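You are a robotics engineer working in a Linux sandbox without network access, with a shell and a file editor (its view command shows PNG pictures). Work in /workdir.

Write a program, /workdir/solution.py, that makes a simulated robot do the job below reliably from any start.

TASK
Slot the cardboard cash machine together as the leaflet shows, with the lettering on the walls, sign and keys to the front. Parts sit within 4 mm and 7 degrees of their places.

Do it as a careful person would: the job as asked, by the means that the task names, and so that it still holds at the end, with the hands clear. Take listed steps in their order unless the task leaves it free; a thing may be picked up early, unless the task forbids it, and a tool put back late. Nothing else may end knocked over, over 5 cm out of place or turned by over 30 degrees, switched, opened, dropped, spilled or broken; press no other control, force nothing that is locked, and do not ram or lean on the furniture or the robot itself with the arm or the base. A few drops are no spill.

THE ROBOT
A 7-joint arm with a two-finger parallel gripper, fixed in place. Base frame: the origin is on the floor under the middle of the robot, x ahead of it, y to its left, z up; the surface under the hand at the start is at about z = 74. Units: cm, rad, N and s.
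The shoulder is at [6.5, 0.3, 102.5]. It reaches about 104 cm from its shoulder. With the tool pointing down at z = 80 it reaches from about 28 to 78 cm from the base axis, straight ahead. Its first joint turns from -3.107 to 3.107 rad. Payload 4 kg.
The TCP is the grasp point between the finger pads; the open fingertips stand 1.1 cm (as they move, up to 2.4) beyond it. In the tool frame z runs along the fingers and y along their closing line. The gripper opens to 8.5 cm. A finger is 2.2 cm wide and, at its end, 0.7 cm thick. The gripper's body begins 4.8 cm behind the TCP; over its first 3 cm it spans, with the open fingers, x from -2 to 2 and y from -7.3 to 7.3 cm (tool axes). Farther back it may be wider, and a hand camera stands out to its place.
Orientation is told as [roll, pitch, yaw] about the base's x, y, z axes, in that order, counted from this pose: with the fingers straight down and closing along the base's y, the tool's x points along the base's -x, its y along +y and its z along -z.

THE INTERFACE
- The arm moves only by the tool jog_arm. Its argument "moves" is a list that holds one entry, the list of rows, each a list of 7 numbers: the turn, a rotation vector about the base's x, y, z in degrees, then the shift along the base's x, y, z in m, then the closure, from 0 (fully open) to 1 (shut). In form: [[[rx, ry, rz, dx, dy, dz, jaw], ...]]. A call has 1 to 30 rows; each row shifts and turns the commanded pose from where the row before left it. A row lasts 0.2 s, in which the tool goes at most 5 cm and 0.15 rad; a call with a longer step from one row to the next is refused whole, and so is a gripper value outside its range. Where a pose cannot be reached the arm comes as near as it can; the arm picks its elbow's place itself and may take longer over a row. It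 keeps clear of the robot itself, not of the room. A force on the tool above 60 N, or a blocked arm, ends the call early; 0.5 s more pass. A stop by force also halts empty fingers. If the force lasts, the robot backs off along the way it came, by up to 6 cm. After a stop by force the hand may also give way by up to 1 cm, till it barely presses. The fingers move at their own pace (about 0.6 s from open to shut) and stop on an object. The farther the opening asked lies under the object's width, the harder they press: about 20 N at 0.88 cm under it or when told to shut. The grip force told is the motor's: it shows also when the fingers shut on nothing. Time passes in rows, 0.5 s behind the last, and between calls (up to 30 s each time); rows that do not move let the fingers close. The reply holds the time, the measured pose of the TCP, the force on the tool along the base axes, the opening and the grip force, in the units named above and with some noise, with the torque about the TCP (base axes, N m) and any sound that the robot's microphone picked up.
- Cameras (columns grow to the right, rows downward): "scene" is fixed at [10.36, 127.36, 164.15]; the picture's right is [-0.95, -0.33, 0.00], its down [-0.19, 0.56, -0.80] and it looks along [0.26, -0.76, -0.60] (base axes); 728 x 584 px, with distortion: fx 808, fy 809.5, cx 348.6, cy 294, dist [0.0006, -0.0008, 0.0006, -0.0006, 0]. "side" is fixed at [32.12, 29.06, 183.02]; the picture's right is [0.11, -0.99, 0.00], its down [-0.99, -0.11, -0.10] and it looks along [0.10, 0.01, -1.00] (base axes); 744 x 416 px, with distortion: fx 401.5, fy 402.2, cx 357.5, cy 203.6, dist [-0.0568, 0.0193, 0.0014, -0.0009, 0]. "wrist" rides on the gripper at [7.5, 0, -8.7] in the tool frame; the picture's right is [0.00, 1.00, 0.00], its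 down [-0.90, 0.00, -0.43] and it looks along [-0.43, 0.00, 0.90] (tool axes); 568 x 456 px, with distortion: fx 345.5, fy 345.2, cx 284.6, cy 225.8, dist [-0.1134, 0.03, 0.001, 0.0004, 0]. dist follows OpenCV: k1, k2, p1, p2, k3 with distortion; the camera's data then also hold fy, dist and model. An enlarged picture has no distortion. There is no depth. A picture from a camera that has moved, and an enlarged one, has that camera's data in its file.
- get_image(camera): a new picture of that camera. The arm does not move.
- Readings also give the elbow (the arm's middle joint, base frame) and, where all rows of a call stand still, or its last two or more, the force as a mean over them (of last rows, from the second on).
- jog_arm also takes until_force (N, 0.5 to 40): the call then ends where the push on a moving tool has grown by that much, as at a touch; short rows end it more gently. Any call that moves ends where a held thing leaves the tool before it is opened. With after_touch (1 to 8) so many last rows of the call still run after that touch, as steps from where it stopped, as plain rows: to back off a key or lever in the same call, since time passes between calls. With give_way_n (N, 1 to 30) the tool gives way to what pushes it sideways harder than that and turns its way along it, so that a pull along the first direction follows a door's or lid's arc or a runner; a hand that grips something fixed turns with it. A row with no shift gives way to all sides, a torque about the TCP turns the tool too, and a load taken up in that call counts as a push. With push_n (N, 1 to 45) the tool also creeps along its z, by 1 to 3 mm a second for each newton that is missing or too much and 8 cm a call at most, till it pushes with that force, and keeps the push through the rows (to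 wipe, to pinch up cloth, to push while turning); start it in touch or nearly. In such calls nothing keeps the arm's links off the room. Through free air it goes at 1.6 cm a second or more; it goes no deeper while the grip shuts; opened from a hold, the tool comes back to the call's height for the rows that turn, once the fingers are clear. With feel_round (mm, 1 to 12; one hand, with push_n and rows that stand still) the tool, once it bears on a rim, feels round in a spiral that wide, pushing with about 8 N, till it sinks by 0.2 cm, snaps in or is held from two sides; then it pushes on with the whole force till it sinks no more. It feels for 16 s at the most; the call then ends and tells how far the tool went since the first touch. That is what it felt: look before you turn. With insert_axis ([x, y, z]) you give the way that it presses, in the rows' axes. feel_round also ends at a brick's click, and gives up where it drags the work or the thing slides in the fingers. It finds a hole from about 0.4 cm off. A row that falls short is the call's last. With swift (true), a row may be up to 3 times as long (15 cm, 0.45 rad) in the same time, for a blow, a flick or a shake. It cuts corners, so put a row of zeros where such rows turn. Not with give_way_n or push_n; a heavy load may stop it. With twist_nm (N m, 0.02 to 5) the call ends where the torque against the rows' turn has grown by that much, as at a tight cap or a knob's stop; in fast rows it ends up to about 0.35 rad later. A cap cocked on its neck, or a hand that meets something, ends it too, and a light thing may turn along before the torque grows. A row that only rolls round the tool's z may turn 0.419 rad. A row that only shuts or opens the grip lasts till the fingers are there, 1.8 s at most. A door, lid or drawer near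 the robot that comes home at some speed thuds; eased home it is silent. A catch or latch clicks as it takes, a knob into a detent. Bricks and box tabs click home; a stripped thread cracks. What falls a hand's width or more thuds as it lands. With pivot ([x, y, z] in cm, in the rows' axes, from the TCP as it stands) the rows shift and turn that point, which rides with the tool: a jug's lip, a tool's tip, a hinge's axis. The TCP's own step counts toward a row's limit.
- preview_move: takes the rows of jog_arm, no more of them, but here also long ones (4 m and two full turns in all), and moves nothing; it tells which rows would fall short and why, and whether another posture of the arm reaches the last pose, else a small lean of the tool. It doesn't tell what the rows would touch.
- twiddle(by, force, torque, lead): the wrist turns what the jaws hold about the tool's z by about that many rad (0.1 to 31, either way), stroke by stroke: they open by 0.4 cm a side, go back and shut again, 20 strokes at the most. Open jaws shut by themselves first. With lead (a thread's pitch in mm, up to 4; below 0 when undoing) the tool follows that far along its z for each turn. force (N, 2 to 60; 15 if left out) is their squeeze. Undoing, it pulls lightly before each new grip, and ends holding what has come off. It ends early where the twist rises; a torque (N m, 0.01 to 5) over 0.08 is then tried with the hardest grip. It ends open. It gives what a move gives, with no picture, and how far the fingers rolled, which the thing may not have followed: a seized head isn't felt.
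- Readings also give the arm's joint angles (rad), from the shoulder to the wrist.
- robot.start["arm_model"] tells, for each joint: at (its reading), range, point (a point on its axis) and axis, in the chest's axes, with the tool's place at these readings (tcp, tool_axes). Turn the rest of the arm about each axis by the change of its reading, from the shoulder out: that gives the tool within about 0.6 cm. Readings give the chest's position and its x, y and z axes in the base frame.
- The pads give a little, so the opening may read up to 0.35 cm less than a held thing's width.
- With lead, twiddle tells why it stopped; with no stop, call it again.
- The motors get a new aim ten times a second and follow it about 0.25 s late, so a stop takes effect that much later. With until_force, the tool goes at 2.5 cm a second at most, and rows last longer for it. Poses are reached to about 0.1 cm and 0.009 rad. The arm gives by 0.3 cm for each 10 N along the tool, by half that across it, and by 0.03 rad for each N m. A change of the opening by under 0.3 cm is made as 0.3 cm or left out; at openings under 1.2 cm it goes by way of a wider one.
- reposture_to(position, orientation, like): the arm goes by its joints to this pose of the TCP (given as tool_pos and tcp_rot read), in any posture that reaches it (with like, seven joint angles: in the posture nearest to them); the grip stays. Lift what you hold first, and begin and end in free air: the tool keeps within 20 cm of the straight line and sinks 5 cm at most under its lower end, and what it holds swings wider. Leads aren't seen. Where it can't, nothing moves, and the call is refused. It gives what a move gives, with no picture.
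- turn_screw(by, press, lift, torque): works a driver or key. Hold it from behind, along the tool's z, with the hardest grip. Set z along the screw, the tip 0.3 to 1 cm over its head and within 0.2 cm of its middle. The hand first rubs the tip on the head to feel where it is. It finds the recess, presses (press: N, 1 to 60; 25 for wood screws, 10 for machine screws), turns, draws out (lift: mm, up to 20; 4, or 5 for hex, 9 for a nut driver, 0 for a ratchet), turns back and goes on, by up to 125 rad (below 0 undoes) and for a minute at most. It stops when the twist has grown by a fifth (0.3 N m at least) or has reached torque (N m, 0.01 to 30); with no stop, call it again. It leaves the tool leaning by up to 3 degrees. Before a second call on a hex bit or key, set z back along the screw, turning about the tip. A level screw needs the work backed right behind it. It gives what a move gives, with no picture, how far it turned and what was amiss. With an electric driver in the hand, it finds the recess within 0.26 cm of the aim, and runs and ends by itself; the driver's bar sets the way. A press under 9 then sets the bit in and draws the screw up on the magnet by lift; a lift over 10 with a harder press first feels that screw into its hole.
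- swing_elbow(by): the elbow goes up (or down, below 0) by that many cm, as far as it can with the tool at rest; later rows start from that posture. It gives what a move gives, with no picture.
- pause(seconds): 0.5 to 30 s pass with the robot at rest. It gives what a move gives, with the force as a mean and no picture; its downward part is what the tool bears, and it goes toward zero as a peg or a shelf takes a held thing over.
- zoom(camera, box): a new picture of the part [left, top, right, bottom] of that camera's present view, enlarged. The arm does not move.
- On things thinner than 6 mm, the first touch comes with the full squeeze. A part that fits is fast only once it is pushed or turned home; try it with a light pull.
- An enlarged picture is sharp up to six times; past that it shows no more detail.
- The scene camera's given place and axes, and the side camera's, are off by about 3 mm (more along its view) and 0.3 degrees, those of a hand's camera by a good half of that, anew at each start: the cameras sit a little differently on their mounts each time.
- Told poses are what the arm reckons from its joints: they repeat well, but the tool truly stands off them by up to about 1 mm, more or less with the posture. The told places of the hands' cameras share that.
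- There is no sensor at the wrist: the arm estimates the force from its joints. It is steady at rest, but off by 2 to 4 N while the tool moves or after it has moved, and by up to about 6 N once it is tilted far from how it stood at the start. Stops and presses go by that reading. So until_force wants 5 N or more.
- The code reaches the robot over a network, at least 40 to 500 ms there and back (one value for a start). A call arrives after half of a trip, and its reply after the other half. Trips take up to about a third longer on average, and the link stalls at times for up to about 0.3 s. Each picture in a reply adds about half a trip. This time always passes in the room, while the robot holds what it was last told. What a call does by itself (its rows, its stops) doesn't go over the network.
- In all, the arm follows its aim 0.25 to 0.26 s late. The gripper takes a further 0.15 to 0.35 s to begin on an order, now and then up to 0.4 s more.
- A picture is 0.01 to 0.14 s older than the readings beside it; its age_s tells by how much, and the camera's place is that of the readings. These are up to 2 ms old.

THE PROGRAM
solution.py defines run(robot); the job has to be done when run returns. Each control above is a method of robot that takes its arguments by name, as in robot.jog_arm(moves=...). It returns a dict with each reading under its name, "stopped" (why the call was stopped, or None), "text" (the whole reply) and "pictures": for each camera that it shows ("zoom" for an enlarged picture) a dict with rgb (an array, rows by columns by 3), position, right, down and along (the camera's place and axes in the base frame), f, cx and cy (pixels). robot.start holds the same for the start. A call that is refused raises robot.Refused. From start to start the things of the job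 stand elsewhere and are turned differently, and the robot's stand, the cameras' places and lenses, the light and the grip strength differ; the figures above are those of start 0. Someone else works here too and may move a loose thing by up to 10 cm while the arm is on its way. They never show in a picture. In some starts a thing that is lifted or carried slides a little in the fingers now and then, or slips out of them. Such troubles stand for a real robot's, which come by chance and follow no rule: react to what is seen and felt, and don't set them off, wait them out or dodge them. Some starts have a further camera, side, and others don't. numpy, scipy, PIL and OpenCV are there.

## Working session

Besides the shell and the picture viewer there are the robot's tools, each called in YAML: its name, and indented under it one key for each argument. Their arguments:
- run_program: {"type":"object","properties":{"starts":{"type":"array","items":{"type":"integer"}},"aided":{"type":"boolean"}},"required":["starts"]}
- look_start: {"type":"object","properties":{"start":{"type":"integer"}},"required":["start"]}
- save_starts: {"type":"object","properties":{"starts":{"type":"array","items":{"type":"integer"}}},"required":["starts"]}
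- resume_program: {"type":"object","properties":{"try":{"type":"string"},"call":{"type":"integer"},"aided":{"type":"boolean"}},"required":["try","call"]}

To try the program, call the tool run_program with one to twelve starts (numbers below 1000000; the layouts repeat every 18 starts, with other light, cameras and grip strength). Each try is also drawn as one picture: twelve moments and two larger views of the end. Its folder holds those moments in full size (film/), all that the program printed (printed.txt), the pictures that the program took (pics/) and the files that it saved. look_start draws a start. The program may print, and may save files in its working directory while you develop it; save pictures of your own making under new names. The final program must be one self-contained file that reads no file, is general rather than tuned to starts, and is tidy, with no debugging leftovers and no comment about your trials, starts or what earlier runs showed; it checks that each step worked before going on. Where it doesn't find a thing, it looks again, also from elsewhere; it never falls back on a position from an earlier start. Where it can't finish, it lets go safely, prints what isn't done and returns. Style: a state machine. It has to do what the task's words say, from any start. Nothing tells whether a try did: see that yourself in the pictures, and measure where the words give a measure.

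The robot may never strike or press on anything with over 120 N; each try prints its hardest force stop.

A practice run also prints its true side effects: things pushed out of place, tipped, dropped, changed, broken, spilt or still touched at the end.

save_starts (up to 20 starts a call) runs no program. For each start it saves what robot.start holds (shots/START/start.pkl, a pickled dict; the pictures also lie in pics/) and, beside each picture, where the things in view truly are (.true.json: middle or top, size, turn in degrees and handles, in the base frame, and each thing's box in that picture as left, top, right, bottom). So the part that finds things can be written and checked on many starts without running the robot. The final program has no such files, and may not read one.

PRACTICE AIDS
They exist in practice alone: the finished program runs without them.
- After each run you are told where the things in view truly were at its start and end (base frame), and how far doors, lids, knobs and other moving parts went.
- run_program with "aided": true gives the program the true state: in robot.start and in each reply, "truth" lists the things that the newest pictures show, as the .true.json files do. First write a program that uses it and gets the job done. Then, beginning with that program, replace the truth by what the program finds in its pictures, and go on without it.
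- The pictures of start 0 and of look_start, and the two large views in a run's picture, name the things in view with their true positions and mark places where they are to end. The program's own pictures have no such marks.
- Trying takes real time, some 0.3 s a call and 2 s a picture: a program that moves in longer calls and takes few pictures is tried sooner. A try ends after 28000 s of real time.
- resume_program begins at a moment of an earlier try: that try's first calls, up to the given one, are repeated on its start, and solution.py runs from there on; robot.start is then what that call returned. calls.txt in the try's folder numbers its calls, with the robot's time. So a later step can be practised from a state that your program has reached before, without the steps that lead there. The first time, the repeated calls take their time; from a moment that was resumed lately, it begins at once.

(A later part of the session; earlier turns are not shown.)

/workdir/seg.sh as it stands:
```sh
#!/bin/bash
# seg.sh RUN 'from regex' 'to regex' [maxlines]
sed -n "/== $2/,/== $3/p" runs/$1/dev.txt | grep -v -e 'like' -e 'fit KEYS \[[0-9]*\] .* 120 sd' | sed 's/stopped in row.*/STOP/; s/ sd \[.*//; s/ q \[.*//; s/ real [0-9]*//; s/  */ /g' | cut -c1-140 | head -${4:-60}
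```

```bash
cd /workdir && cat src/e_qgrasp.py && cat src/b_parts.py
```

```text
# ----------------------------------------------------------------------------
# Choosing how to hold a part
# ----------------------------------------------------------------------------

STEEPEST = 66
HOVER = 1.2


@lru_cache(None)
def holds(part):
    """Tool poses in the part's frame that pinch it, with their widths and how poorly each one holds."""
    tools, widths, costs = [], [], []
    for prism, at in part.pinches:
        width = prism.hi - prism.lo
        uv = grid(prism.low + 0.04, prism.high, 0.12, 0)[:, :2]
        uv = uv[prism.encloses(uv)]
        middle = (prism.axes @ apply(inv(at), part.shape.middle))[:2]
        edgewise = width > 3 and np.ptp(uv, axis=0).min() < 0.7
        depths = (0.15, 0.3, 0.45) * int(edgewise) + (0.6, 0.8, 1.05, 1.4, 1.8, 2.3, 2.8)
        for angle in np.radians(np.arange(0, 360, 7.5)):
            ahead, aside = np.array([np.cos(angle), np.sin(angle)]), np.array([-np.sin(angle), np.cos(angle)])
            s, t = uv @ ahead, uv @ aside
            z = np.r_[ahead, 0] @ prism.axes
            for offset in (t.min() + t.max()) / 2 + np.arange(-12, 13) * np.clip(np.ptp(t) / 8, 0.4, 0.9):
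                strip = np.abs(t - offset) < 1.05
                for depth in depths if strip.any() else ():
                    reach = s[strip].min() + depth
                    patch = uv[strip & (s < reach - 0.1)]
                    if len(patch) < (3 if edgewise else 14) or reach > s[strip].max() + 0.6:
                        continue
                    centre = patch.mean(0)
                    cost = 0.5 / max(norm(patch.std(0)), 0.3 * edgewise) + 0.1 * norm(centre - middle) + 0.12 * width \
                        + edgewise * (1.5 + 2 * max(0, 0.6 - depth) + max(0, 1 - len(patch) / 14)) \
                        + 0.8 * abs(centre @ aside - offset) + 0.3 * max(0, reach - centre @ ahead - 1.3)
                    tcp = np.r_[ahead * (reach - tip(width)) + aside * offset, 0] @ prism.axes
                    for y in (prism.axes[2], -prism.axes[2]):
                        toward_camera = (prism.axes @ np.cross(y, z))[:2] @ aside
                        end_unseen = width < 1 and ((t[s < reach + 1] - offset) * toward_camera).max() > 7.7
                        tools.append(at @ pose(tcp, np.c_[np.cross(y, z), y, z]))
                        widths.append(width)
                        costs.append(cost + 0.35 * end_unseen)
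    return np.array(tools), np.array(widths), np.array(costs)


class Grasp:
    """tool: the tool's pose in the part's frame. taken, goal: the part's poses when gripped and when let go.

    way: the part's offsets from the goal as it goes in. opening, release: the openings before and after.
    gates: as a part's, if the goal is not its place.
    """

    def __init__(self, tool, width, taken, goal, way, opening, release, cost):
        self.tool, self.width, self.taken, self.goal, self.way = tool, width, taken, goal, way
        self.opening, self.release, self.cost, self.gates = opening, release, cost, None


def along(way, height):
    """The offset at a height of a way that leads down."""
    return np.r_[[np.interp(height, way[::-1, 2], way[::-1, i]) for i in (0, 1)], height]


def swayed(way, gate, offset):
    """The way, bent so as to meet leaning walls at a gate and to set them upright below it."""
    heights = np.unique([*way[:, 2], gate, gate - 3])[::-1]
    return np.array([along(way, z) + offset * np.clip((z - gate) / 3 + 1, 0, z / gate) for z in heights])


def strain(chain, tools):
    """How awkward each tool pose is for the arm: infinite where it cannot be taken."""
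    lean = np.degrees(np.arccos((-tools[:, 2, 2]).clip(-1, 1)))
    reach, bend, roll = chain.stretch(tools)
    cost = 0.004 * lean + 0.12 * (reach - 69.5).clip(0) + 0.08 * (30 - reach).clip(0) \
        + 2 * (bend - 1.8).clip(0) + 0.8 * (np.abs(roll) - 2.3).clip(0)
    return np.where((lean < STEEPEST) & (reach > NEAREST) & (reach < FARTHEST) & (bend < 1.98), cost, np.inf)


def room(obstacles, opening, poses):
    """The least gap, up to 0.5 cm, that the hand leaves at any of the poses."""
    shape, least = hand(round(min(opening, OPEN), 1)), 0.5
    for T in poses:
        least = min(least, obstacles.gap(shape, T, 0.5)) if least > 0.1 else least
    return least


def best_opening(obstacles, tool, width, gaps):
    """The most room that the open hand can have on its way in to a pose, and the opening for it."""
    way = [tool @ pose((0, 0, -back)) for back in (0, 1.5, 3.5)]
    most, opening = max((round(room(obstacles, w, way), 2), -w) for w in np.clip(width + 2 * np.array(gaps), 1.3, OPEN))
    return most, -opening


def choose_grasp(chain, part, here, taken, goals, way, bodies, shunned=()):
    """The best grasp that takes the part from here along a way into one of the goals, or None.

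    shunned: the tool's poses on the part in grasps that have failed.
    """
    if not goals:
        return None
    tools, widths, costs = holds(part)
    for failed in shunned:
        costs = costs + 0.5 * ((tools[:, :3, :3] * failed[:3, :3]).sum((1, 2)) > 2.85)
    tips = np.array([np.c_[np.full_like(widths, x), s * (widths / 2 + y), tip(widths) - z, np.ones_like(widths)]
                     for x, y, z in ((0.75, 0.2, 0), (-0.75, 0.2, 0), (1.1, 0.6, 0.4), (-1.1, 0.6, 0.4))
                     for s in (-1, 1)])
    tips = np.einsum('nij,knj->nki', tools[:, :3], tips)
    bodies = [(shape, shifted(T, -0.07 * Z * (part.shape is CARD and shape is CUTTING_MAT))) for shape, T in bodies]
    others, at_pick, at_taken, *at_goals = (Obstacles([*bodies, *[(part.shape, T)] * (T is not None)])
                                            for T in (None, here, taken, *goals))

    def priced(T, obstacles, lift, costs):
        costs = costs + (strain(chain, T @ tools) + strain(chain, shifted(T @ tools, lift))) / 2
        usable = np.flatnonzero(np.isfinite(costs))
        if len(usable):
            costs[usable[obstacles.gaps(apply(T, tips[usable]), 0.2).min(1) < 0.12]] = np.inf
        return costs

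    @lru_cache(None)
    def picking(i):
        if room(at_taken, widths[i] + 0.3, [taken @ tools[i]]) < 0.12:
            return 0, OPEN
        return best_opening(at_pick, taken @ tools[i], widths[i], (0.3, 0.5, 0.75, 1.1))

    def placing(g, i):
        tool = goals[g] @ tools[i]
        held = room(others, widths[i], [shifted(tool, along(way, z)) for z in np.arange(0, way[0, 2] + 1, 2.0)])
        if held < 0.12:
            return 0, OPEN
        most, opening = best_opening(at_goals[g], tool, widths[i], (0.3, 0.55))
        return min(most, held), opening

    def hidden(g, i):
        hover = shifted(goals[g], way[0] + HOVER * Z)
        points, eye = apply(hover, thinned(part.shape.edges[:, 0], 30)), apply(hover @ tools[i], EYE)
        return np.any([shape.blocks(T, points, eye) for shape, T in bodies], 0).mean()

    costs = priced(taken, at_taken, 2.5 * Z, costs)
    table = np.array([priced(T, at, way[0] + HOVER * Z, costs + 0.3 * (1 + (T @ tools)[:, 2, 2]))
                      for T, at in zip(goals, at_goals)])
    best = None
    for flat in np.argsort(table, axis=None)[:min(np.isfinite(table).sum(), 1500)]:
        g, i = np.unravel_index(flat, table.shape)
        if best and table[g, i] > best.cost - 0.05:
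            break
        first, opening = picking(i)
        last, release = placing(g, i) if first >= 0.12 else (0, OPEN)
        cost = table[g, i] + 1.5 * sum(max(0, min(0.45, (OPEN - widths[i]) / 2) - r) for r in (first, last))
        cost += 2 * hidden(g, i) if last >= 0.12 else np.inf
        if cost < (best.cost if best else np.inf):
            best = Grasp(tools[i], widths[i], taken, goals[g], way, opening, release, cost)
    return best


def tipped(chain, part, here):
    """The pose of a standing panel when it leans a little toward the robot, as its rails allow."""
    normal = part.shape.prisms[0].axes[2]
    toward = normal * np.sign(normal @ apply(inv(here), chain.shoulder))
    foot = pose((0, 0, part.shape.low[2] + 0.4))
    return here @ foot @ pose(R=turn(np.cross(Z, toward), 2.5)) @ inv(foot)

# ----------------------------------------------------------------------------
# The kit. Its frame: origin in the middle of the base's top, x to the back,
# y to the left. Each part has these axes when it sits in its place.
# ----------------------------------------------------------------------------

MAT, TABLE = -1.8, -2.6
BOARD = 0.3


def notch(u, edge, end, width=0.68):
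    """A slot with a flared mouth, for an outline that runs along `edge` toward lower u."""
    w, flare = width / 2, edge + 0.5 * np.sign(end - edge)
    return [(u + w + 0.2, edge), (u + w, flare), (u + w, end),
            (u - w, end), (u - w, flare), (u - w - 0.2, edge)]


def tab(u, edge, end, width):
    """A tab with cut corners, for an outline that runs along `edge` toward lower u."""
    w, cut = width / 2, end - 0.4 * np.sign(end - edge)
    return [(u + w, edge), (u + w, cut), (u + w - 0.2, end),
            (u - w + 0.2, end), (u - w, cut), (u - w, edge)]


def cross_wall(height, slots, holes=(), paint=()):
    h = height / 2
    outline = [(10.2, -h), *notch(8.5, -h, slots - h), *notch(-8.5, -h, slots - h),
               (-10.2, -h), (-10.2, h), (10.2, h)]
    return Shape(Prism('x', -BOARD, BOARD, outline, holes), paint=paint)


BASE_SLOTS = [rect(x, y, 3.06, 0.65) for x in (-4.2, 4.2) for y in (-8.5, 8.5)] \
    + [rect(-2.25, y, 5.06, 0.65) for y in (6.8, -0.45)]
POCKETS = {'red': (4.5, -4.03, 1.82, 2.75), 'yellow': (-2.82, -3.15, 6.3, 2.31),
           'blue': (-2.82, -6.35, 6.3, 1.92)}
PEG = (4.8, 3.0)
BASE = Shape(Prism('z', -0.6, 0, rounded(0, 0, 17.65, 22.43, 0.5),
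                   BASE_SLOTS + [rect(*p) for p in POCKETS.values()]),
             Prism('z', 0, 3.6, circle(*PEG, 0.6, 16), rims=(True, False)))
PAINTED_RINGS = [Prism('z', 0, 0.002, rounded(x, y, w + 0.54, h + 0.54, 0.5), rims=(False, True))
                 for x, y, w, h in POCKETS.values()]
BASE.edges = np.vstack([BASE.edges[BASE.edges[:, 0, 2] > -0.01], *(ring.edges(0.3) for ring in PAINTED_RINGS)])

BATTERY = Shape(Prism('z', -2.38, 2.0, rounded(0, 0, 1.7, 2.6, 0.2), colour='red'),
                *(Prism('z', 2.0, 2.4, circle(0, y, 0.7, 12), colour='any', rims=(False, False))
                  for y in (-0.65, 0.65)), spacing=0.15, paint=[box((-1, 1), (-2, 2), (1, 3), 'any')])
MOTOR = Shape(*soft_box((-1.26, 0, 0), (3.63, 2.2, 1.9), 0.2, 'yellow'),
              Prism('x', 0.555, 2.63, circle(0, 0, 1.92), colour='metal'),
              Prism('x', 2.63, 3.08, circle(0, 0, 1.92), colour='metal', rims=(False, True)), spacing=0.15)
ROLL = Shape(Prism('z', -1.5, 1.5, circle(0, 0, 2.43), [circle(0, 0, 0.8, 16)], 'white'), spacing=0.15)
SLEEVE = Shape(Prism('z', -2.7, 2.7, rect(0, 0, 6.2, 1.8), [rect(0, 0, 5.15, 0.55)]), spacing=0.2,
               paint=[box((-4, 4), (-1, 1), (2.65, 3), 'blue')])
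MONEY = Shape(box((-4, 4), (-2.6, 2.6), (-0.6, 0.6), 'mint'), spacing=0.2,
              paint=[box((-0.8, 0.8), (-3, 3), (-1, 1), 'any')])
KEYS = Shape(Prism('z', -0.3, 0.6, rounded(0, 0, 4.4, 5.6, 0.3)),
             Prism('z', -0.6, -0.28, rounded(0, 0, 4.2, 5.4, 0.3), rims=(True, False)),
             *(Prism('z', 0.6, 0.602, rounded(x, y, 1.25, 1.15, 0.3), rims=(False, True))
               for x in (-1.35, 0, 1.35) for y in (-0.5, 0.75, 2)),
             spacing=0.2, paint=[box((-1.9, 0.3), (-2.5, -1.5), (0.55, 1), 'green')])
BEARER = Shape(Prism('y', -BOARD, BOARD, [
    (3.6, 2.6), *notch(2.2, 2.6, 0.65, 0.66), *notch(-2.2, 2.6, 0.65, 0.66), (-3.6, 2.6),
    (-3.6, -1.4), *tab(0, -1.4, -2.55, 5.0)[::-1], (3.6, -1.4)]), spacing=0.15)
ROLLER = Shape(Prism('y', -4.4, 4.4, circle(0, 0, 0.6, 16)), Prism('y', -3.15, 3.15, circle(0, 0, 1.66)),
               *(Prism('y', y - 0.42, y + 0.42, circle(0, 0, 1.8), colour='red')
                 for y in 1.22 * np.arange(-2, 3)), spacing=0.2)
SIDE = Shape(Prism('y', -BOARD, BOARD, np.add((0, -6.92), [
    (7.8, 14), *notch(6.6, 14, 11), *tab(4.8, 14, 15, 1.6), *notch(3, 14, 11), (1.8, 14), (1.8, 6),
    *tab(-2.5, 6, 7, 2.4), *notch(-6.6, 6, 3), (-7.8, 6), (-7.8, 0),
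    *tab(-4.2, 0, -1.15, 3)[::-1], *tab(4.2, 0, -1.15, 3)[::-1], (7.8, 0)])), spacing=0.2)
FRONT = cross_wall(6, 3, [rect(3.2, 0.48, 5.8, 0.75)])
BACK = cross_wall(14, 11)
SCREEN = cross_wall(8, 5, paint=[box((-1, -0.2), (-6.6, 6.6), (-2.3, 3.1), 'teal')])
KNOB = (0.2, 5.8)
DECK_HOLES = [rect(0.65, y, 2.52, 0.74) for y in (-8.5, 8.5)] + [rect(0.35, -6.35, 5.2, 0.5)]
DECK = Shape(Prism('z', -0.3, 0.3, rect(0, 0, 9.3, 20.4), DECK_HOLES + [rect(0.15, 0.5, 4.52, 5.72)]),
             Prism('z', -0.28, 0, rect(0.15, 0.5, 4.7, 5.9), rims=(False, False)),
             Prism('z', 0.3, 1.8, circle(*KNOB, 1.8), rims=(True, False)))
CARD = Shape(Prism('y', -0.15, 0.15, [(-2.5, 4.1), (2.5, 4.1), *tab(0, 0, -4.1, 5)[1:-1]], colour='purple'),
             spacing=0.15)
ROOF = Shape(Prism('z', -0.3, 0.3, rect(0, 0, 5.8, 20.4),
                   [rect(0, y, 1.72, 0.74) for y in (-8.5, 8.5)] + [rect(0, 0, 0.65, 4.05)]))
SIGN = Shape(Prism('x', -BOARD, BOARD, [(4.5, -1.12), *tab(0, -1.12, -2.27, 4), (-4.5, -1.12),
                                        (-4.5, 2.28), (4.5, 2.28)]),
             spacing=0.2, paint=[box((-1, -0.2), (-5, 5), (-1.1, 3), 'orange')])
PANELS = (BEARER, SIDE, FRONT, BACK, SCREEN, CARD, SIGN)
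SPINDLES = {ROLL: 2, ROLLER: 1}


def rails(x, y, axis, length, gap=0.36):
    """The two low rails between which a panel stands."""
    spans = [((-length / 2, length / 2), s * np.array([gap, gap + 0.8])) for s in (-1, 1)]
    return [box(x + np.array(u), y + np.array(v), (MAT, MAT + 0.9))
            for u, v in (s if axis == 'x' else s[::-1] for s in spans)]


FIXTURES = Shape(
    box((-8.8, 8.8), (-11.2, 11.2), (MAT, -0.6)),
    *(box((s * 8.85, s * 9.7), (-6.6, 6.6), (MAT, -0.9)) for s in (-1, 1)),
    *(box((-5.2, 5.2), (s * 11.25, s * 12.1), (MAT, -0.9)) for s in (-1, 1)),
    *(r for x in (0, 5, 10) for r in rails(x, -29, 'y', 16.4)),
    *(r for y in (25.3, 29.5) for r in rails(-15, y, 'x', 5.8)),
    *(r for y in (34, 38.5) for r in rails(-12, y, 'x', 12.5)),
    *rails(-6.1, 19, 'y', 7.2), *rails(-15.4, -32.4, 'x', 4, 0.2),
    *(box((x - 0.85, x + 0.85), (y - 0.3, y + 0.3), (MAT, 0)) for x in (-18, -13) for y in (13.7, 21.3)),
    spacing=0.6)
CUTTING_MAT = Shape(box((-21.3, 12.1), (-40.9, 40.7), (TABLE, MAT)), spacing=0.6)
TABLE_TOP = box((-40, 60), (-90, 90), (TABLE - 5, TABLE))
LEAFLET = Prism('y', -22, 24, [(17, TABLE), (30, 30), (45, TABLE)])
WALL = box((-70, 60), (-75, -63), (TABLE, 70))
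CLOTHS = [box((5, 25), (45, 62), (TABLE, 6.5)), box((5, 30), (-62, -42), (TABLE, 0.5))]
ROOM = Shape(TABLE_TOP, LEAFLET, WALL, *CLOTHS, spacing=3)


def faces(axes, size, middle=(0, 0, 0)):
    """Pinches across a block. A pinch is the prism between the pads, with its pose on the part."""
    return [(Prism('xyz'[k], -size[k] / 2, size[k] / 2, rect(0, 0, *np.delete(size, k) - 0.2)), pose(middle))
            for k in map('xyz'.index, axes)]


def diameters(diameter, height, middle=(0, 0, 0)):
    """Pinches across an upright cylinder."""
    prism = Prism('y', -diameter / 2, diameter / 2, rect(0, 0, 0.3, height - 0.2))
    return [(prism, pose(middle, turn(Z, a))) for a in range(0, 180, 20)]


class Part:
    """A part of the kit.

    place: where its middle belongs. gates: the heights above that at which it has to find an
    opening, each with how far it may then be off along x and y. hosts: the parts that take it.
    rack: where the kit has it standing, if it has a rack. pinches: how it can be held, besides
    by its faces if it is a panel. twins: turns that leave it the same. entry: the height from
    which it goes straight down, by default its first gate. shy: how far to the front of its
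    place it comes down, to pass a wall. detour: a way in that spares the arm's reach.
    """

    def __init__(self, name, shape, place, gates, hosts=(), rack=None, pinches=(),
                 twins=(np.eye(3),), entry=None, shy=0.0, detour=None):
        self.name, self.shape, self.place, self.gates, self.hosts = name, shape, pose(place), gates, hosts
        self.rack = None if rack is None else pose(rack)
        self.pinches = [(shape.prisms[0], np.eye(4))] * (shape in PANELS) + list(pinches)
        self.twins, self.shy = [pose(R=R) for R in twins], shy
        self.ways = [np.array([*way, (0, 0, 0)], float) for way in ([(0, 0, entry or max(gates))], detour) if way]


HALF_TURNS = [turn(Z, 0), turn(Z, 180)]
ALL_TURNS = [turn(Z, a) @ turn(X, b) for a in range(0, 360, 60) for b in (0, 180)]
FREE = 9.0
BEARERS, SIDES = ('right bearer', 'left bearer'), ('right side wall', 'left side wall')

# In the order of the leaflet.
PARTS = [
    Part('battery', BATTERY, (*POCKETS['red'][:2], 1.8), {0.6: (0.08, 0.08)},
         pinches=faces('xy', (1.7, 2.6, 4.4), (0, 0, -0.2)), twins=HALF_TURNS),
    Part('motor', MOTOR, (*POCKETS['yellow'][:2], 0.35), {0.6: (0.08, 0.08)},
         pinches=faces('yz', (3.5, 2.2, 1.9), (-1.25, 0, 0))),
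    Part('receipt roll', ROLL, (*PEG, 1.5), {3.6: (0.2, 0.2)}, pinches=diameters(2.4, 3), twins=ALL_TURNS, entry=4),
    Part('card sleeve', SLEEVE, (*POCKETS['blue'][:2], 2.1), {0.6: (0.08, 0.08)},
         pinches=faces('xy', (6.2, 1.8, 5.4)), twins=HALF_TURNS),
    *(Part(name, BEARER, (-2.25, y, 1.4), {1.15: (0.2, 0.13)}, (), (-15, rack, MAT + 2.55),
           faces('x', (7.2, 0.72, 4), (0, 0, 0.6)) + faces('z', (3.2, 0.72, 5.15)))
      for name, y, rack in zip(BEARERS, (-0.45, 6.8), (25.3, 29.5))),
    *(Part(f'{name} roller', ROLLER, (x, 3.175, 2.35), {1.95: (0.15, 0.12)}, BEARERS, (rack, 17.5, -0.3),
           faces('x', (1.8, 5.8, 0.5))) for name, x, rack in (('back', -0.05, -18), ('front', -4.45, -13))),
    Part('money', MONEY, (-2.1, 3.175, 3.85), {0.75: (0.15, 0.15)}, pinches=faces('xy', (8, 5.2, 1.2)),
         twins=HALF_TURNS),
    *(Part(name, SIDE, (0, y, 6.92), {1.15: (0.2, 0.13)}, (), (-12, rack, MAT + 8.07),
           faces('x', (6, 0.72, 8), (4.8, 0, 3.08)) + faces('z', (2.8, 0.72, 6), (0.3, 0, -3.92)))
      for name, y, rack in zip(SIDES, (-8.5, 8.5), (34, 38.5))),
    Part('front wall', FRONT, (-6.6, 0, 3), {3: (0.15, 0.15)}, SIDES, (0, -29, MAT + 3),
         faces('z', (0.72, 14, 6)), entry=6),
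    Part('back wall', BACK, (6.6, 0, 7), {11: (FREE, 0.15), 3: (0.15, FREE)}, SIDES, (10, -29, MAT + 7),
         entry=14, detour=[(-2.4, 0, 15), (-2.4, 0, 12), (0, 0, 5.5)]),
    Part('screen', SCREEN, (3, 0, 10), {5: (FREE, 0.15), 3: (0.15, FREE)}, SIDES, (5, -29, MAT + 4),
         faces('z', (0.72, 14, 8)), entry=8),
    Part('deck', DECK, (-3.15, 0, 6.3), {1.0: (0.18, 0.14)}, SIDES, (5.8, 28.5, -0.3),
         diameters(1.8, 1.4, (*KNOB, 1)), shy=1.0),
    Part('card', CARD, (-2.82, -6.35, 4.5), {6.2: (0.22, 0.11), 4.4: (0.22, 0.11)}, ('deck',),
         (-15.4, -32.4, MAT + 4.1), faces('x', (5, 0.42, 7.4))),
    Part('key block', KEYS, (-3, 0.5, 6.9), {0.3: (0.08, 0.08)}, ('deck',), pinches=faces('xy', (4.4, 5.6, 1.2))),
    Part('roof', ROOF, (4.8, 0, 14.3), {1.0: (0.2, 0.14)}, SIDES, (-6.7, -29, -0.3),
         faces('x', (5.8, 20.4, 0.6))),
    Part('sign', SIGN, (4.8, 0, 15.72), {1.15: (0.13, 0.2)}, ('roof',), (-6.1, 19, MAT + 2.27),
         faces('z', (0.72, 3.6, 4.55))),
]


# ----------------------------------------------------------------------------
# The hand, in the tool's frame
# ----------------------------------------------------------------------------

OPEN = 8.5


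def tip(width):
    """How far the fingertips stand beyond the TCP at this opening."""
    return np.sqrt(5.75 ** 2 - (3.7 - (OPEN - width) / 2) ** 2) - 3.3


def pad_prisms(width):
    t = tip(width)
    outline = [(-1.1, t - 3.75), (1.1, t - 3.75), *rounded(0, t - 1, 2.2, 2, 0.37)[8:]]
    return [Prism('y', *sorted((s * width / 2, s * (width / 2 + 0.64))), outline) for s in (-1, 1)]


def finger_prisms(width):
    h, t = width / 2, tip(width)
    link = np.array([(h + 0.1, t - 3.8), (h + 1.4, t - 3.8), (h + 1.4, t - 4.7), (2, -8), (0.6, -8),
                     (h + 0.1, t - 4.8)])
    outer = np.array([(h + 0.7, t - 3.7), (h + 2.9, t - 4.3), (h + 3.2, t - 4.9), (6.8, t - 9),
                      (6.5, t - 10.3), (3, -9), (h + 0.7, t - 5.2)])
    rib = np.array(rect(h + 1.0, t - 2.4, 0.8, 3.6))
    return pad_prisms(width) + [Prism('x', -x, x, outline * (s, 1)) for s in (-1, 1)
                                for x, outline in ((0.8, rib), (1.7, link), (1.2, outer))]


PALM = [Prism('x', -2, 2, [(-2.2, -4.8), (2.2, -4.8), (4.2, -8), (4.2, -10.2), (-4.2, -10.2), (-4.2, -8)]),
        Prism('z', -33, -10.1, circle(0, 0, 8, 12)), box((-5.4, -3), (-1.7, 1.7), (-12, -8.2)),
        box((3, 7.7), (-4.6, 4.6), (-16.5, -14))]
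EYE = (7.5, 0, -8.7)
LENS = box((3.5, 9.8), (-1.7, 1.7), (-12.2, -8.2))


@lru_cache(None)
def hand(width, lens=True):
    return Shape(*finger_prisms(width), *PALM, *[LENS] * lens)


PADS = Shape(*pad_prisms(OPEN), spacing=0.15)
```

View /workdir/runs/022_start50/film.png

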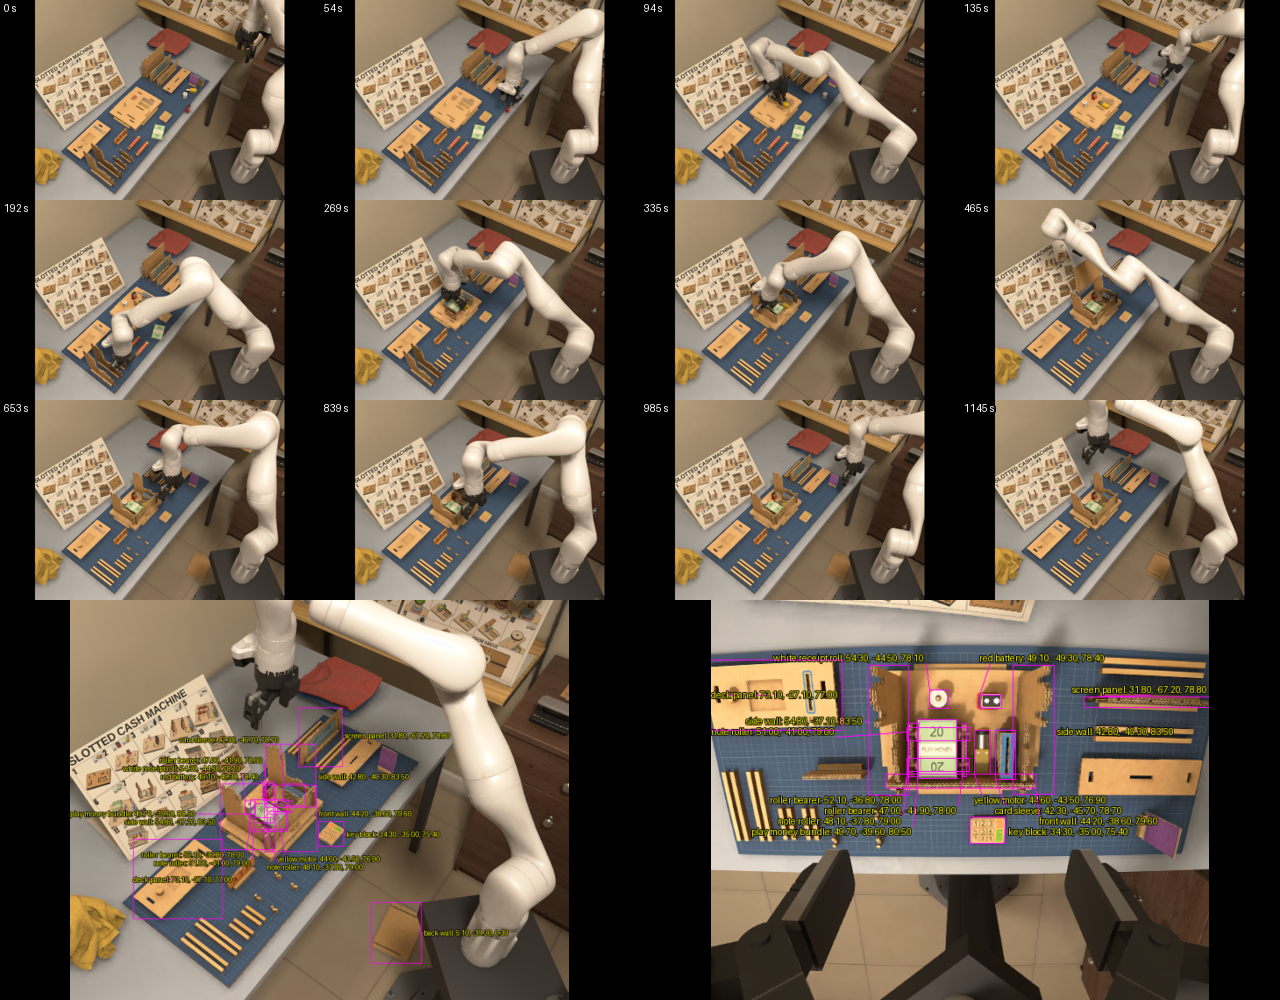

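```bash
cd /workdir && cat t12.py && OMP_NUM_THREADS=1 python t12.py 022_start50 281 282 296 297 && ./seg.sh 022_start50 'back wall:put_back' 'left side wall:approach' 50 | cut -c1-330
```

```text
from dev import *
import sys
def fits(run,calls,out,cols=3,size=(640,512),raw=False):
    L,V=runviews(run); ims=[]
    for c in calls:
        v=next(v for v in V if v.call==c)
        im=np.ascontiguousarray(cv2.imread(v.file))
        if not raw:
            last={}
            for f in L['fits']:
                for cc,px,w in f['matches']:
                    if cc==c: last[f['name']]=(px,w)
            for px,w in last.values():
                for q,ww in zip(px,w): cv2.circle(im,tuple(np.rint(q*16).astype(int)),14,(0,255,0) if ww>.15 else (0,0,255),-1,cv2.LINE_AA,4)
        cv2.putText(im,f'{c} {v.label}',(5,18),0,0.6,(255,255,0),2)
        ims.append(im)
    montage(ims,cols,out,size)
if __name__=='__main__':
    a=[x for x in sys.argv[2:] if x!='raw']
    fits('runs/'+sys.argv[1],[int(x) for x in a],'v/o.png',cols=2 if len(a) in(2,4) else min(3,len(a)),raw='raw' in sys.argv)
== back wall:put_back call 341
== back wall:carry call 341
 preview 17 would fall short: row 15 (row 15: joint 4 at its end (1 is at the shoulder); short by 3.6 cm and 0.0 rad; no clear posture reach
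 preview 30 would fall short: row 19, 20, 21, 22, 23, 24, 25, 26, 27, 28, 29, 30 (row 19: joint 7 at its end (1 is at the shoulder); short b
 344 jog 15 t 513.3 off [-35.36 22.83 35.93] rot [-0.26 -0.55 -0.01] F [0.0, -3.2, -0.9] w 0.61 17.2
 345 rep t 515.2 off [-36.67 9.09 35.95] rot [ 0.03 -0.20 0.08] F [0.3, 0.4, -0.4] w 0.61 17.2
 preview 22 would fall short: row 20 (row 20: joint 4 at its end (1 is at the shoulder); short by 3.7 cm and 0.0 rad; no clear posture reach
!! back wall: no clear way for the arm
== back wall:recover call 346
== back wall:set_down call 346
 347 jog 30 un=6 t 521.9 off [-36.65 9.14 23.94] rot [ 0.03 -0.10 0.02] F [-1.0, -0.9, -0.8] w 0.61 16.7 8s 
 348 jog 30 un=6 t 528.4 off [-36.68 9.18 11.93] rot [ 0.03 -0.10 0.02] F [-1.3, -0.6, 1.4] w 0.61 16.6 11s 
 349 jog 30 un=6 t 535.0 off [-36.69 9.15 -0.07] rot [-0.08 -0.10 0.02] F [-2.1, -0.6, 0.3] w 0.61 17.1 9s 
 350 jog 30 un=6 t 541.6 off [-36.63 9.13 -12.06] rot [-0.08 -0.20 0.02] F [-0.7, -1.0, -0.4] w 0.61 17.0 9s 
 351 jog 11 un=6 t 543.8 off [-36.69 9.21 -14.47] rot [-0.08 -0.15 0.05] F [-2.5, -1.2, 0.7] w 0.61 16.6 3s STOP
== back wall:release call 351
 352 jog 1 t 545.0 off [-36.77 9.14 -14.43] rot [-0.08 -0.10 0.02] F [-5.4, 1.0, 2.0] w 1.6 0.0 2s heard:thud
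 353 jog 3 t 546.1 [14.48, -39.72, 78.67] F [-0.9, -0.7, -1.4] w 1.6 0.0 1s 
== back wall:choose call 353 mem 327
== left side wall:plan call 353
== left side wall:inspect call 353
 355 jog 30 t 552.9 [44.14, -40.9, 108.57] F [-1.2, -2.0, 0.2] w 8.53 0.0
 356 jog 4 t 554.2 [48.34, -40.97, 108.6] F [-1.1, -0.8, -2.1] w 8.53 0.1 3s 
 359 jog 26 t 560.2 [46.64, -42.98, 108.65] F [0.9, -1.9, -1.8] w 8.53 0.0
 362 jog 15 t 564.0 [48.41, -42.58, 108.65] F [-1.2, -2.0, -3.0] w 8.53 0.0
 fit BATTERY [357, 360, 363, 364] [-0.08 0.03 -0.11 -0.17 -1.37 -0.40] 0.98/0.67 374
 fit MOTOR [357, 360, 363, 364] [ 0.01 -0.03 -0.04 0.94 2.33 -0.49] 0.97/0.65 407
 fit ROLL [357, 360, 363, 364] [-0.14 0.03 -0.07 0.01 0.85 0.16] 1.00/0.78 292
 fit SLEEVE [357, 360, 363, 364] [-0.05 0.10 -0.14 0.62 -0.30 -0.05] 0.97/0.71 632
 fit BEARER [357, 360, 363, 364] [ 0.07 -0.00 0.04 -0.72 1.14 0.18] 0.95/0.63 629
 fit BEARER [357, 360, 363, 364] [ 0.15 -0.09 0.01 -1.12 0.35 0.16] 0.96/0.62 582
 fit ROLLER [357, 360, 363, 364] [ 0.14 -0.03 -0.01 0.77 -0.50 -0.05] 0.98/0.62 213
 fit ROLLER [357, 360, 363, 364] [ 0.14 0.07 -0.08 0.23 -0.36 0.17] 0.97/0.59 202
 fit MONEY [357, 360, 363, 364] [-0.12 0.05 -0.02 -0.14 0.01 0.08] 1.00/0.80 597
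 fit SIDE [357, 360, 363, 364] [ 0.01 -0.25 -0.04 0.62 -0.00 0.16] 0.97/0.58 1040
 fit FRONT [357, 360, 363, 364] [ 0.10 -0.02 -0.12 0.22 0.37 0.05] 0.99/0.69 648
== left side wall:choose call 364 mem 327
== left side wall:plan call 364
== left side wall:verify call 364
 fit group [365] [ 0.11 0.03 -0.18 0.01 0.03 -0.03] 0.90/0.62 500
 fit group [366] [ 0.01 -0.10 0.06 -0.09 0.09 0.07] 0.93/0.54 500
 fit SIDE [365, 366] [ 0.02 -0.53 -0.11 3.84 -0.18 0.16] 0.95/0.57 520
!! left side wall: it does not sit in its place
== left side wall:recover call 366
 367 jog 4 t 573.1 [48.21, -42.37, 112.64] F [-1.3, -0.7, -0.9] w 8.53 0.1 2s 
== left side wall:choose call 367 mem 327
== left side wall:plan call 367
== left side wall:inspect call 367
 369 jog 14 t 576.7 [48.33, -40.81, 108.6] F [0.2, -2.0, -0.9] w 8.53 0.1
 372 jog 26 t 582.7 [46.62, -42.79, 108.55] F [-0.4, -1.2, -1.3] w 8.53 0.1
```

```bash
cd /workdir && cat src/c_vision.py
```

```text
# ----------------------------------------------------------------------------
# Pictures, and fitting shapes to their edges
# ----------------------------------------------------------------------------

class View:
    """A picture with its camera. `mount` corrects the camera's told pose."""

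    def __init__(self, picture, mount=None, hand=()):
        axes = np.array([picture[k] for k in ('right', 'down', 'along')], float).T
        self.told = pose(picture['position'], Rotation.from_matrix(axes).as_matrix())
        self.T = self.told if mount is None else self.told @ mount
        self.f = np.array([picture['f'], picture.get('fy', picture['f'])])
        self.centre = np.array([picture['cx'], picture['cy']])
        self.dist = picture.get('dist')
        self.rgb = cv2.GaussianBlur(np.asarray(picture['rgb'], np.float32), (0, 0), 0.7)
        self.size = np.array(self.rgb.shape[1::-1])
        self.hand = list(hand)

    @property
    def eye(self):
        return self.T[:3, 3]

    def project(self, points, T=None):
        p = apply(inv(self.T if T is None else T), points)
        xy = p[..., :2] / np.maximum(p[..., 2:], 1e-3)
        if self.dist is not None:
            k1, k2, p1, p2 = self.dist[:4]
            x, y = xy[..., 0], xy[..., 1]
            r2 = np.minimum(x * x + y * y, 2.0)
            xy = xy * (1 + k1 * r2 + k2 * r2 * r2)[..., None] + np.stack(
                [2 * p1 * x * y + p2 * (r2 + 2 * x * x), p1 * (r2 + 2 * y * y) + 2 * p2 * x * y], -1)
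        return xy * self.f + self.centre

    def onto(self, pixels, height):
        """The points at this height that the pixels show."""
        xy = (np.reshape(pixels, (-1, 2)) - self.centre) / self.f
        if self.dist is not None:
            xy = cv2.undistortPoints(xy[:, None], np.eye(3), np.array(self.dist, float))[:, 0]
        rays = np.c_[xy, np.ones(len(xy))] @ self.T[:3, :3].T
        return self.eye + rays * ((height - self.eye[2]) / rays[:, 2:])

    def shows(self, pixels, margin=3):
        return ((pixels > margin) & (pixels < self.size - 1 - margin)).all(-1)

    def sample(self, pixels, image=None):
        at = np.asarray(pixels, np.float32)
        return cv2.remap(self.rgb if image is None else image, at[..., 0], at[..., 1],
                         cv2.INTER_LINEAR, borderMode=cv2.BORDER_REPLICATE)

    def sees(self, points, bodies):
        """Which points are in the picture and hidden neither by a body nor by the hand."""
        seen = self.shows(self.project(points))
        for shape, T in [*bodies, *self.hand]:
            if seen.any():
                seen[seen] = ~shape.blocks(T, points[seen], self.eye)
        return seen


class Edges:
    """The picture's contrast across each visible edge point of a shape."""

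    def __init__(self, view, shape, T, basis, bodies, most):
        self.view = view
        p, along, n1, n2 = shape.edges.transpose(1, 0, 2)
        to_eye = unit(apply(inv(T), view.eye) - p)
        f1, f2 = (n1 * to_eye).sum(1), (n2 * to_eye).sum(1)
        outline = f1 * f2 < 0
        crease = (np.minimum(f1, f2) > 0.12) & ((n1 * n2).sum(1) < 0.75)
        i = np.flatnonzero((outline | crease) & (np.abs((along * to_eye).sum(1)) < 0.97))
        i = thinned(i[view.shows(view.project(apply(T, p[i])))], 3 * most)
        i = thinned(i[view.sees(apply(T, p[i]), [(shape, T), *bodies])], most)
        self.points = p[i]
        if not len(i):
            return
        self.pixels = view.project(apply(T, self.points))
        tangent = view.project(apply(T, self.points + 0.1 * along[i])) - self.pixels
        self.normals = unit(tangent[:, ::-1] * [1, -1])
        outward = view.project(apply(T, self.points + 0.05 * (n1 + n2)[i])) - self.pixels
        self.normals *= np.where((outward * self.normals).sum(1) < 0, -1, 1)[:, None]
        self.slopes = np.stack([self.offsets(T @ step(b * 0.05), self.pixels) / 0.05
                                for b in basis.T], 1)
        distance = norm(apply(T, self.points) - view.eye, axis=1)
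        self.noise = np.hypot(0.5, 0.01 * view.f[0] / distance)
        swell = ((self.pixels - self.pixels.mean(0)) * self.normals).sum(1) * (distance.mean() / 1500) ** 2
        self.flaws = np.c_[self.noise, swell, self.normals * view.f[0] * distance.mean() / 230000]
        self.blur = max(1.0, self.noise.mean())
        self.reach = int(np.clip(3 * np.percentile(norm(self.slopes, axis=1), 90), 6 * self.blur, 90))
        line = self.pixels[:, None] + np.arange(-self.reach - 1, self.reach + 2)[:, None] \
            * self.normals[:, None]
        profile = np.mean([view.sample(line + s * tangent[:, None]) for s in (-1, -0.5, 0, 0.5, 1)], 0)
        change = norm(profile[:, 2:] - profile[:, :-2], axis=2)
        self.contrast = change / (profile[:, 1:-1].mean(2) + 60) * view.shows(line[:, 1:-1], 1)
        self.response = self.contrast / (self.contrast + 0.12)

    def offsets(self, T, pixels):
        return ((self.view.project(apply(T, self.points)) - pixels) * self.normals).sum(1)

    def score(self, trials, blur):
        """The summed response for each trial error of the pose."""
        r = self.response
        if blur > 1:
            r = cv2.GaussianBlur(maximum_filter1d(r, int(blur) | 1, axis=1), (0, 1), blur / 2)
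        at = np.clip(np.rint(self.slopes @ trials.T) + self.reach, 0, 2 * self.reach).astype(int)
        return np.take_along_axis(r, at, 1).sum(0)

    def peaks(self, expected, width):
        """The offset and the strength of the best edge near each expected offset."""
        c = self.contrast
        left, mid, right = c[:, :-2], c[:, 1:-1], c[:, 2:]
        at = np.arange(1, 2 * self.reach) - self.reach \
            + 0.5 * (left - right) / np.minimum(left - 2 * mid + right, -1e-6)
        strength = self.response[:, 1:-1] * ((mid >= left) & (mid > right) & (mid > 0.035))
        worth = strength * np.exp(-0.5 * ((at - expected[:, None]) / width) ** 2)
        rows, best = np.arange(len(c)), worth.argmax(1)
        return at[rows, best], worth[rows, best]


class Fit:
    """A shape's pose, refined from a guess so that its edges meet those in the views.

    basis: the guess's likely errors, in the shape's frame (see spread).
    support: the share of the visible edge points that found an edge. merit: how well they did.
    strain: how far the pose had to move. doubt: what is left of the basis after the fit.
    seed: above 0, the search sets out from a random pose.
    """

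    def __init__(self, shape, guess, basis, views, bodies=(), most=260, seed=0):
        rng = np.random.default_rng(seed)
        total = rng.normal(size=basis.shape[1]) * 0.8 * (seed > 0)
        self.T, self.support, self.merit, self.count, self.doubt = guess @ step(basis @ total), 0.0, 0.0, 0, basis
        self.strain, self.matches = 0.0, []
        for scale in (1.0, 0.25, 0.0):
            sets = [Edges(v, shape, self.T, basis * max(scale, 0.05), bodies, most) for v in views]
            sets = [s for s in sets if len(s.points)]
            if not sets:
                return
            u = self.search(sets, total, scale, rng) if scale else np.zeros_like(total)
            u = self.settle(sets, u, total, max(scale, 0.05), basis)
            total += u * max(scale, 0.05)
            self.T = self.T @ step(basis @ u * max(scale, 0.05))
        self.strain = 0.002 * total @ total

    @classmethod
    def best(cls, *arguments):
        """The best of several fits that set out from different poses."""
        return max((cls(*arguments, seed=seed) for seed in range(8)), key=lambda fit: fit.merit - fit.strain)

    @staticmethod
    def search(sets, total, scale, rng):
        """Sample poses, ever closer round the best ones."""
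        count = sum(len(s.points) for s in sets)
        size = np.median(np.concatenate([norm(s.slopes, axis=1) for s in sets]))
        best = np.zeros((1, len(total)))
        for width in (1.2, 0.5, 0.22, 0.1, 0.05):
            trials = best[rng.integers(len(best), size=700)] + width * rng.normal(size=(700, len(total)))
            trials = np.vstack([best, trials])
            score = sum(s.score(trials, 0.4 * width * size) for s in sets) / count
            score -= 0.004 * ((total + scale * trials) ** 2).sum(1)
            best = trials[np.argsort(-score)[:24 if width > 0.2 else 6]]
        return best[0]

    def settle(self, sets, u, total, scale, basis):
        """Weighted least squares on the nearest edges.

        Each view may see the shape a little fat, and a far one a little scaled and shifted.
        """
        n, extra = len(u), np.zeros(4 * len(sets))
        own = np.repeat(np.eye(len(sets)), [len(s.points) for s in sets], 0)
        noise = np.concatenate([s.noise for s in sets])
        slopes = np.hstack([np.vstack([s.slopes for s in sets]), block_diag(*(s.flaws for s in sets))])
        trust = 1 / noise ** 2 / (own @ np.maximum(1, own.sum(0) / 50))
        prior = np.r_[np.full(n, scale), extra + 1]
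        u = np.r_[u, extra]
        for width in (2.5, 1.8, 1.3, 1.3, 1.3):
            expected = np.split(slopes @ u, np.cumsum(own.sum(0)).astype(int)[:-1])
            found = [s.peaks(e, width * s.blur) for s, e in zip(sets, expected)]
            at, worth = (np.concatenate(v) for v in zip(*found))
            weighted = slopes.T * worth * trust
            hessian = weighted @ slopes + np.diag(prior ** 2)
            u = np.linalg.solve(hessian, weighted @ at - np.r_[scale * total, extra])
        self.count, self.support, self.merit = len(at), np.mean(worth > 0.15), worth.mean()
        self.doubt = basis * scale @ np.linalg.cholesky(np.linalg.inv(hessian)[:n, :n])
        self.matches = [(s.view, s.points, s.pixels + s.normals * a[:, None], s.normals, w)
                        for s, (a, w) in zip(sets, found)]
        return u[:n]


def calibrate(sightings, T, pads):
    """The base's pose and the correction of the hand camera's mount.

    sightings: (view, fit) of the base from several sides; pads: (view, fit, tool pose).
    """
    def error(view, fit, body, mount, shift, degrees):
        d = unstep(inv(fit.T) @ view.T @ inv(view.told @ mount) @ body)
        noise = np.hstack([fit.doubt, spread(shift, degrees, pivot=apply(inv(fit.T), view.eye))])
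        return np.linalg.solve(np.linalg.cholesky(noise @ noise.T), d)

    def misfit(d):
        body, mount = T @ step(d[:6]), step(d[6:])
        return np.concatenate([*(error(v, f, body, mount, 0.05, 0.06) for v, f in sightings),
                               *(error(v, f, tool, mount, 0.015, 0.1) for v, f, tool in pads),
                               unstep(body)[3:5] / 0.0005, d[6:9] / 0.3, d[9:] / 0.005])

    d = least_squares(misfit, np.zeros(12), loss='soft_l1', f_scale=2, x_scale=[1, 1, 1, .03, .03, .03] * 2).x
    return T @ step(d[:6]), step(d[6:])
```

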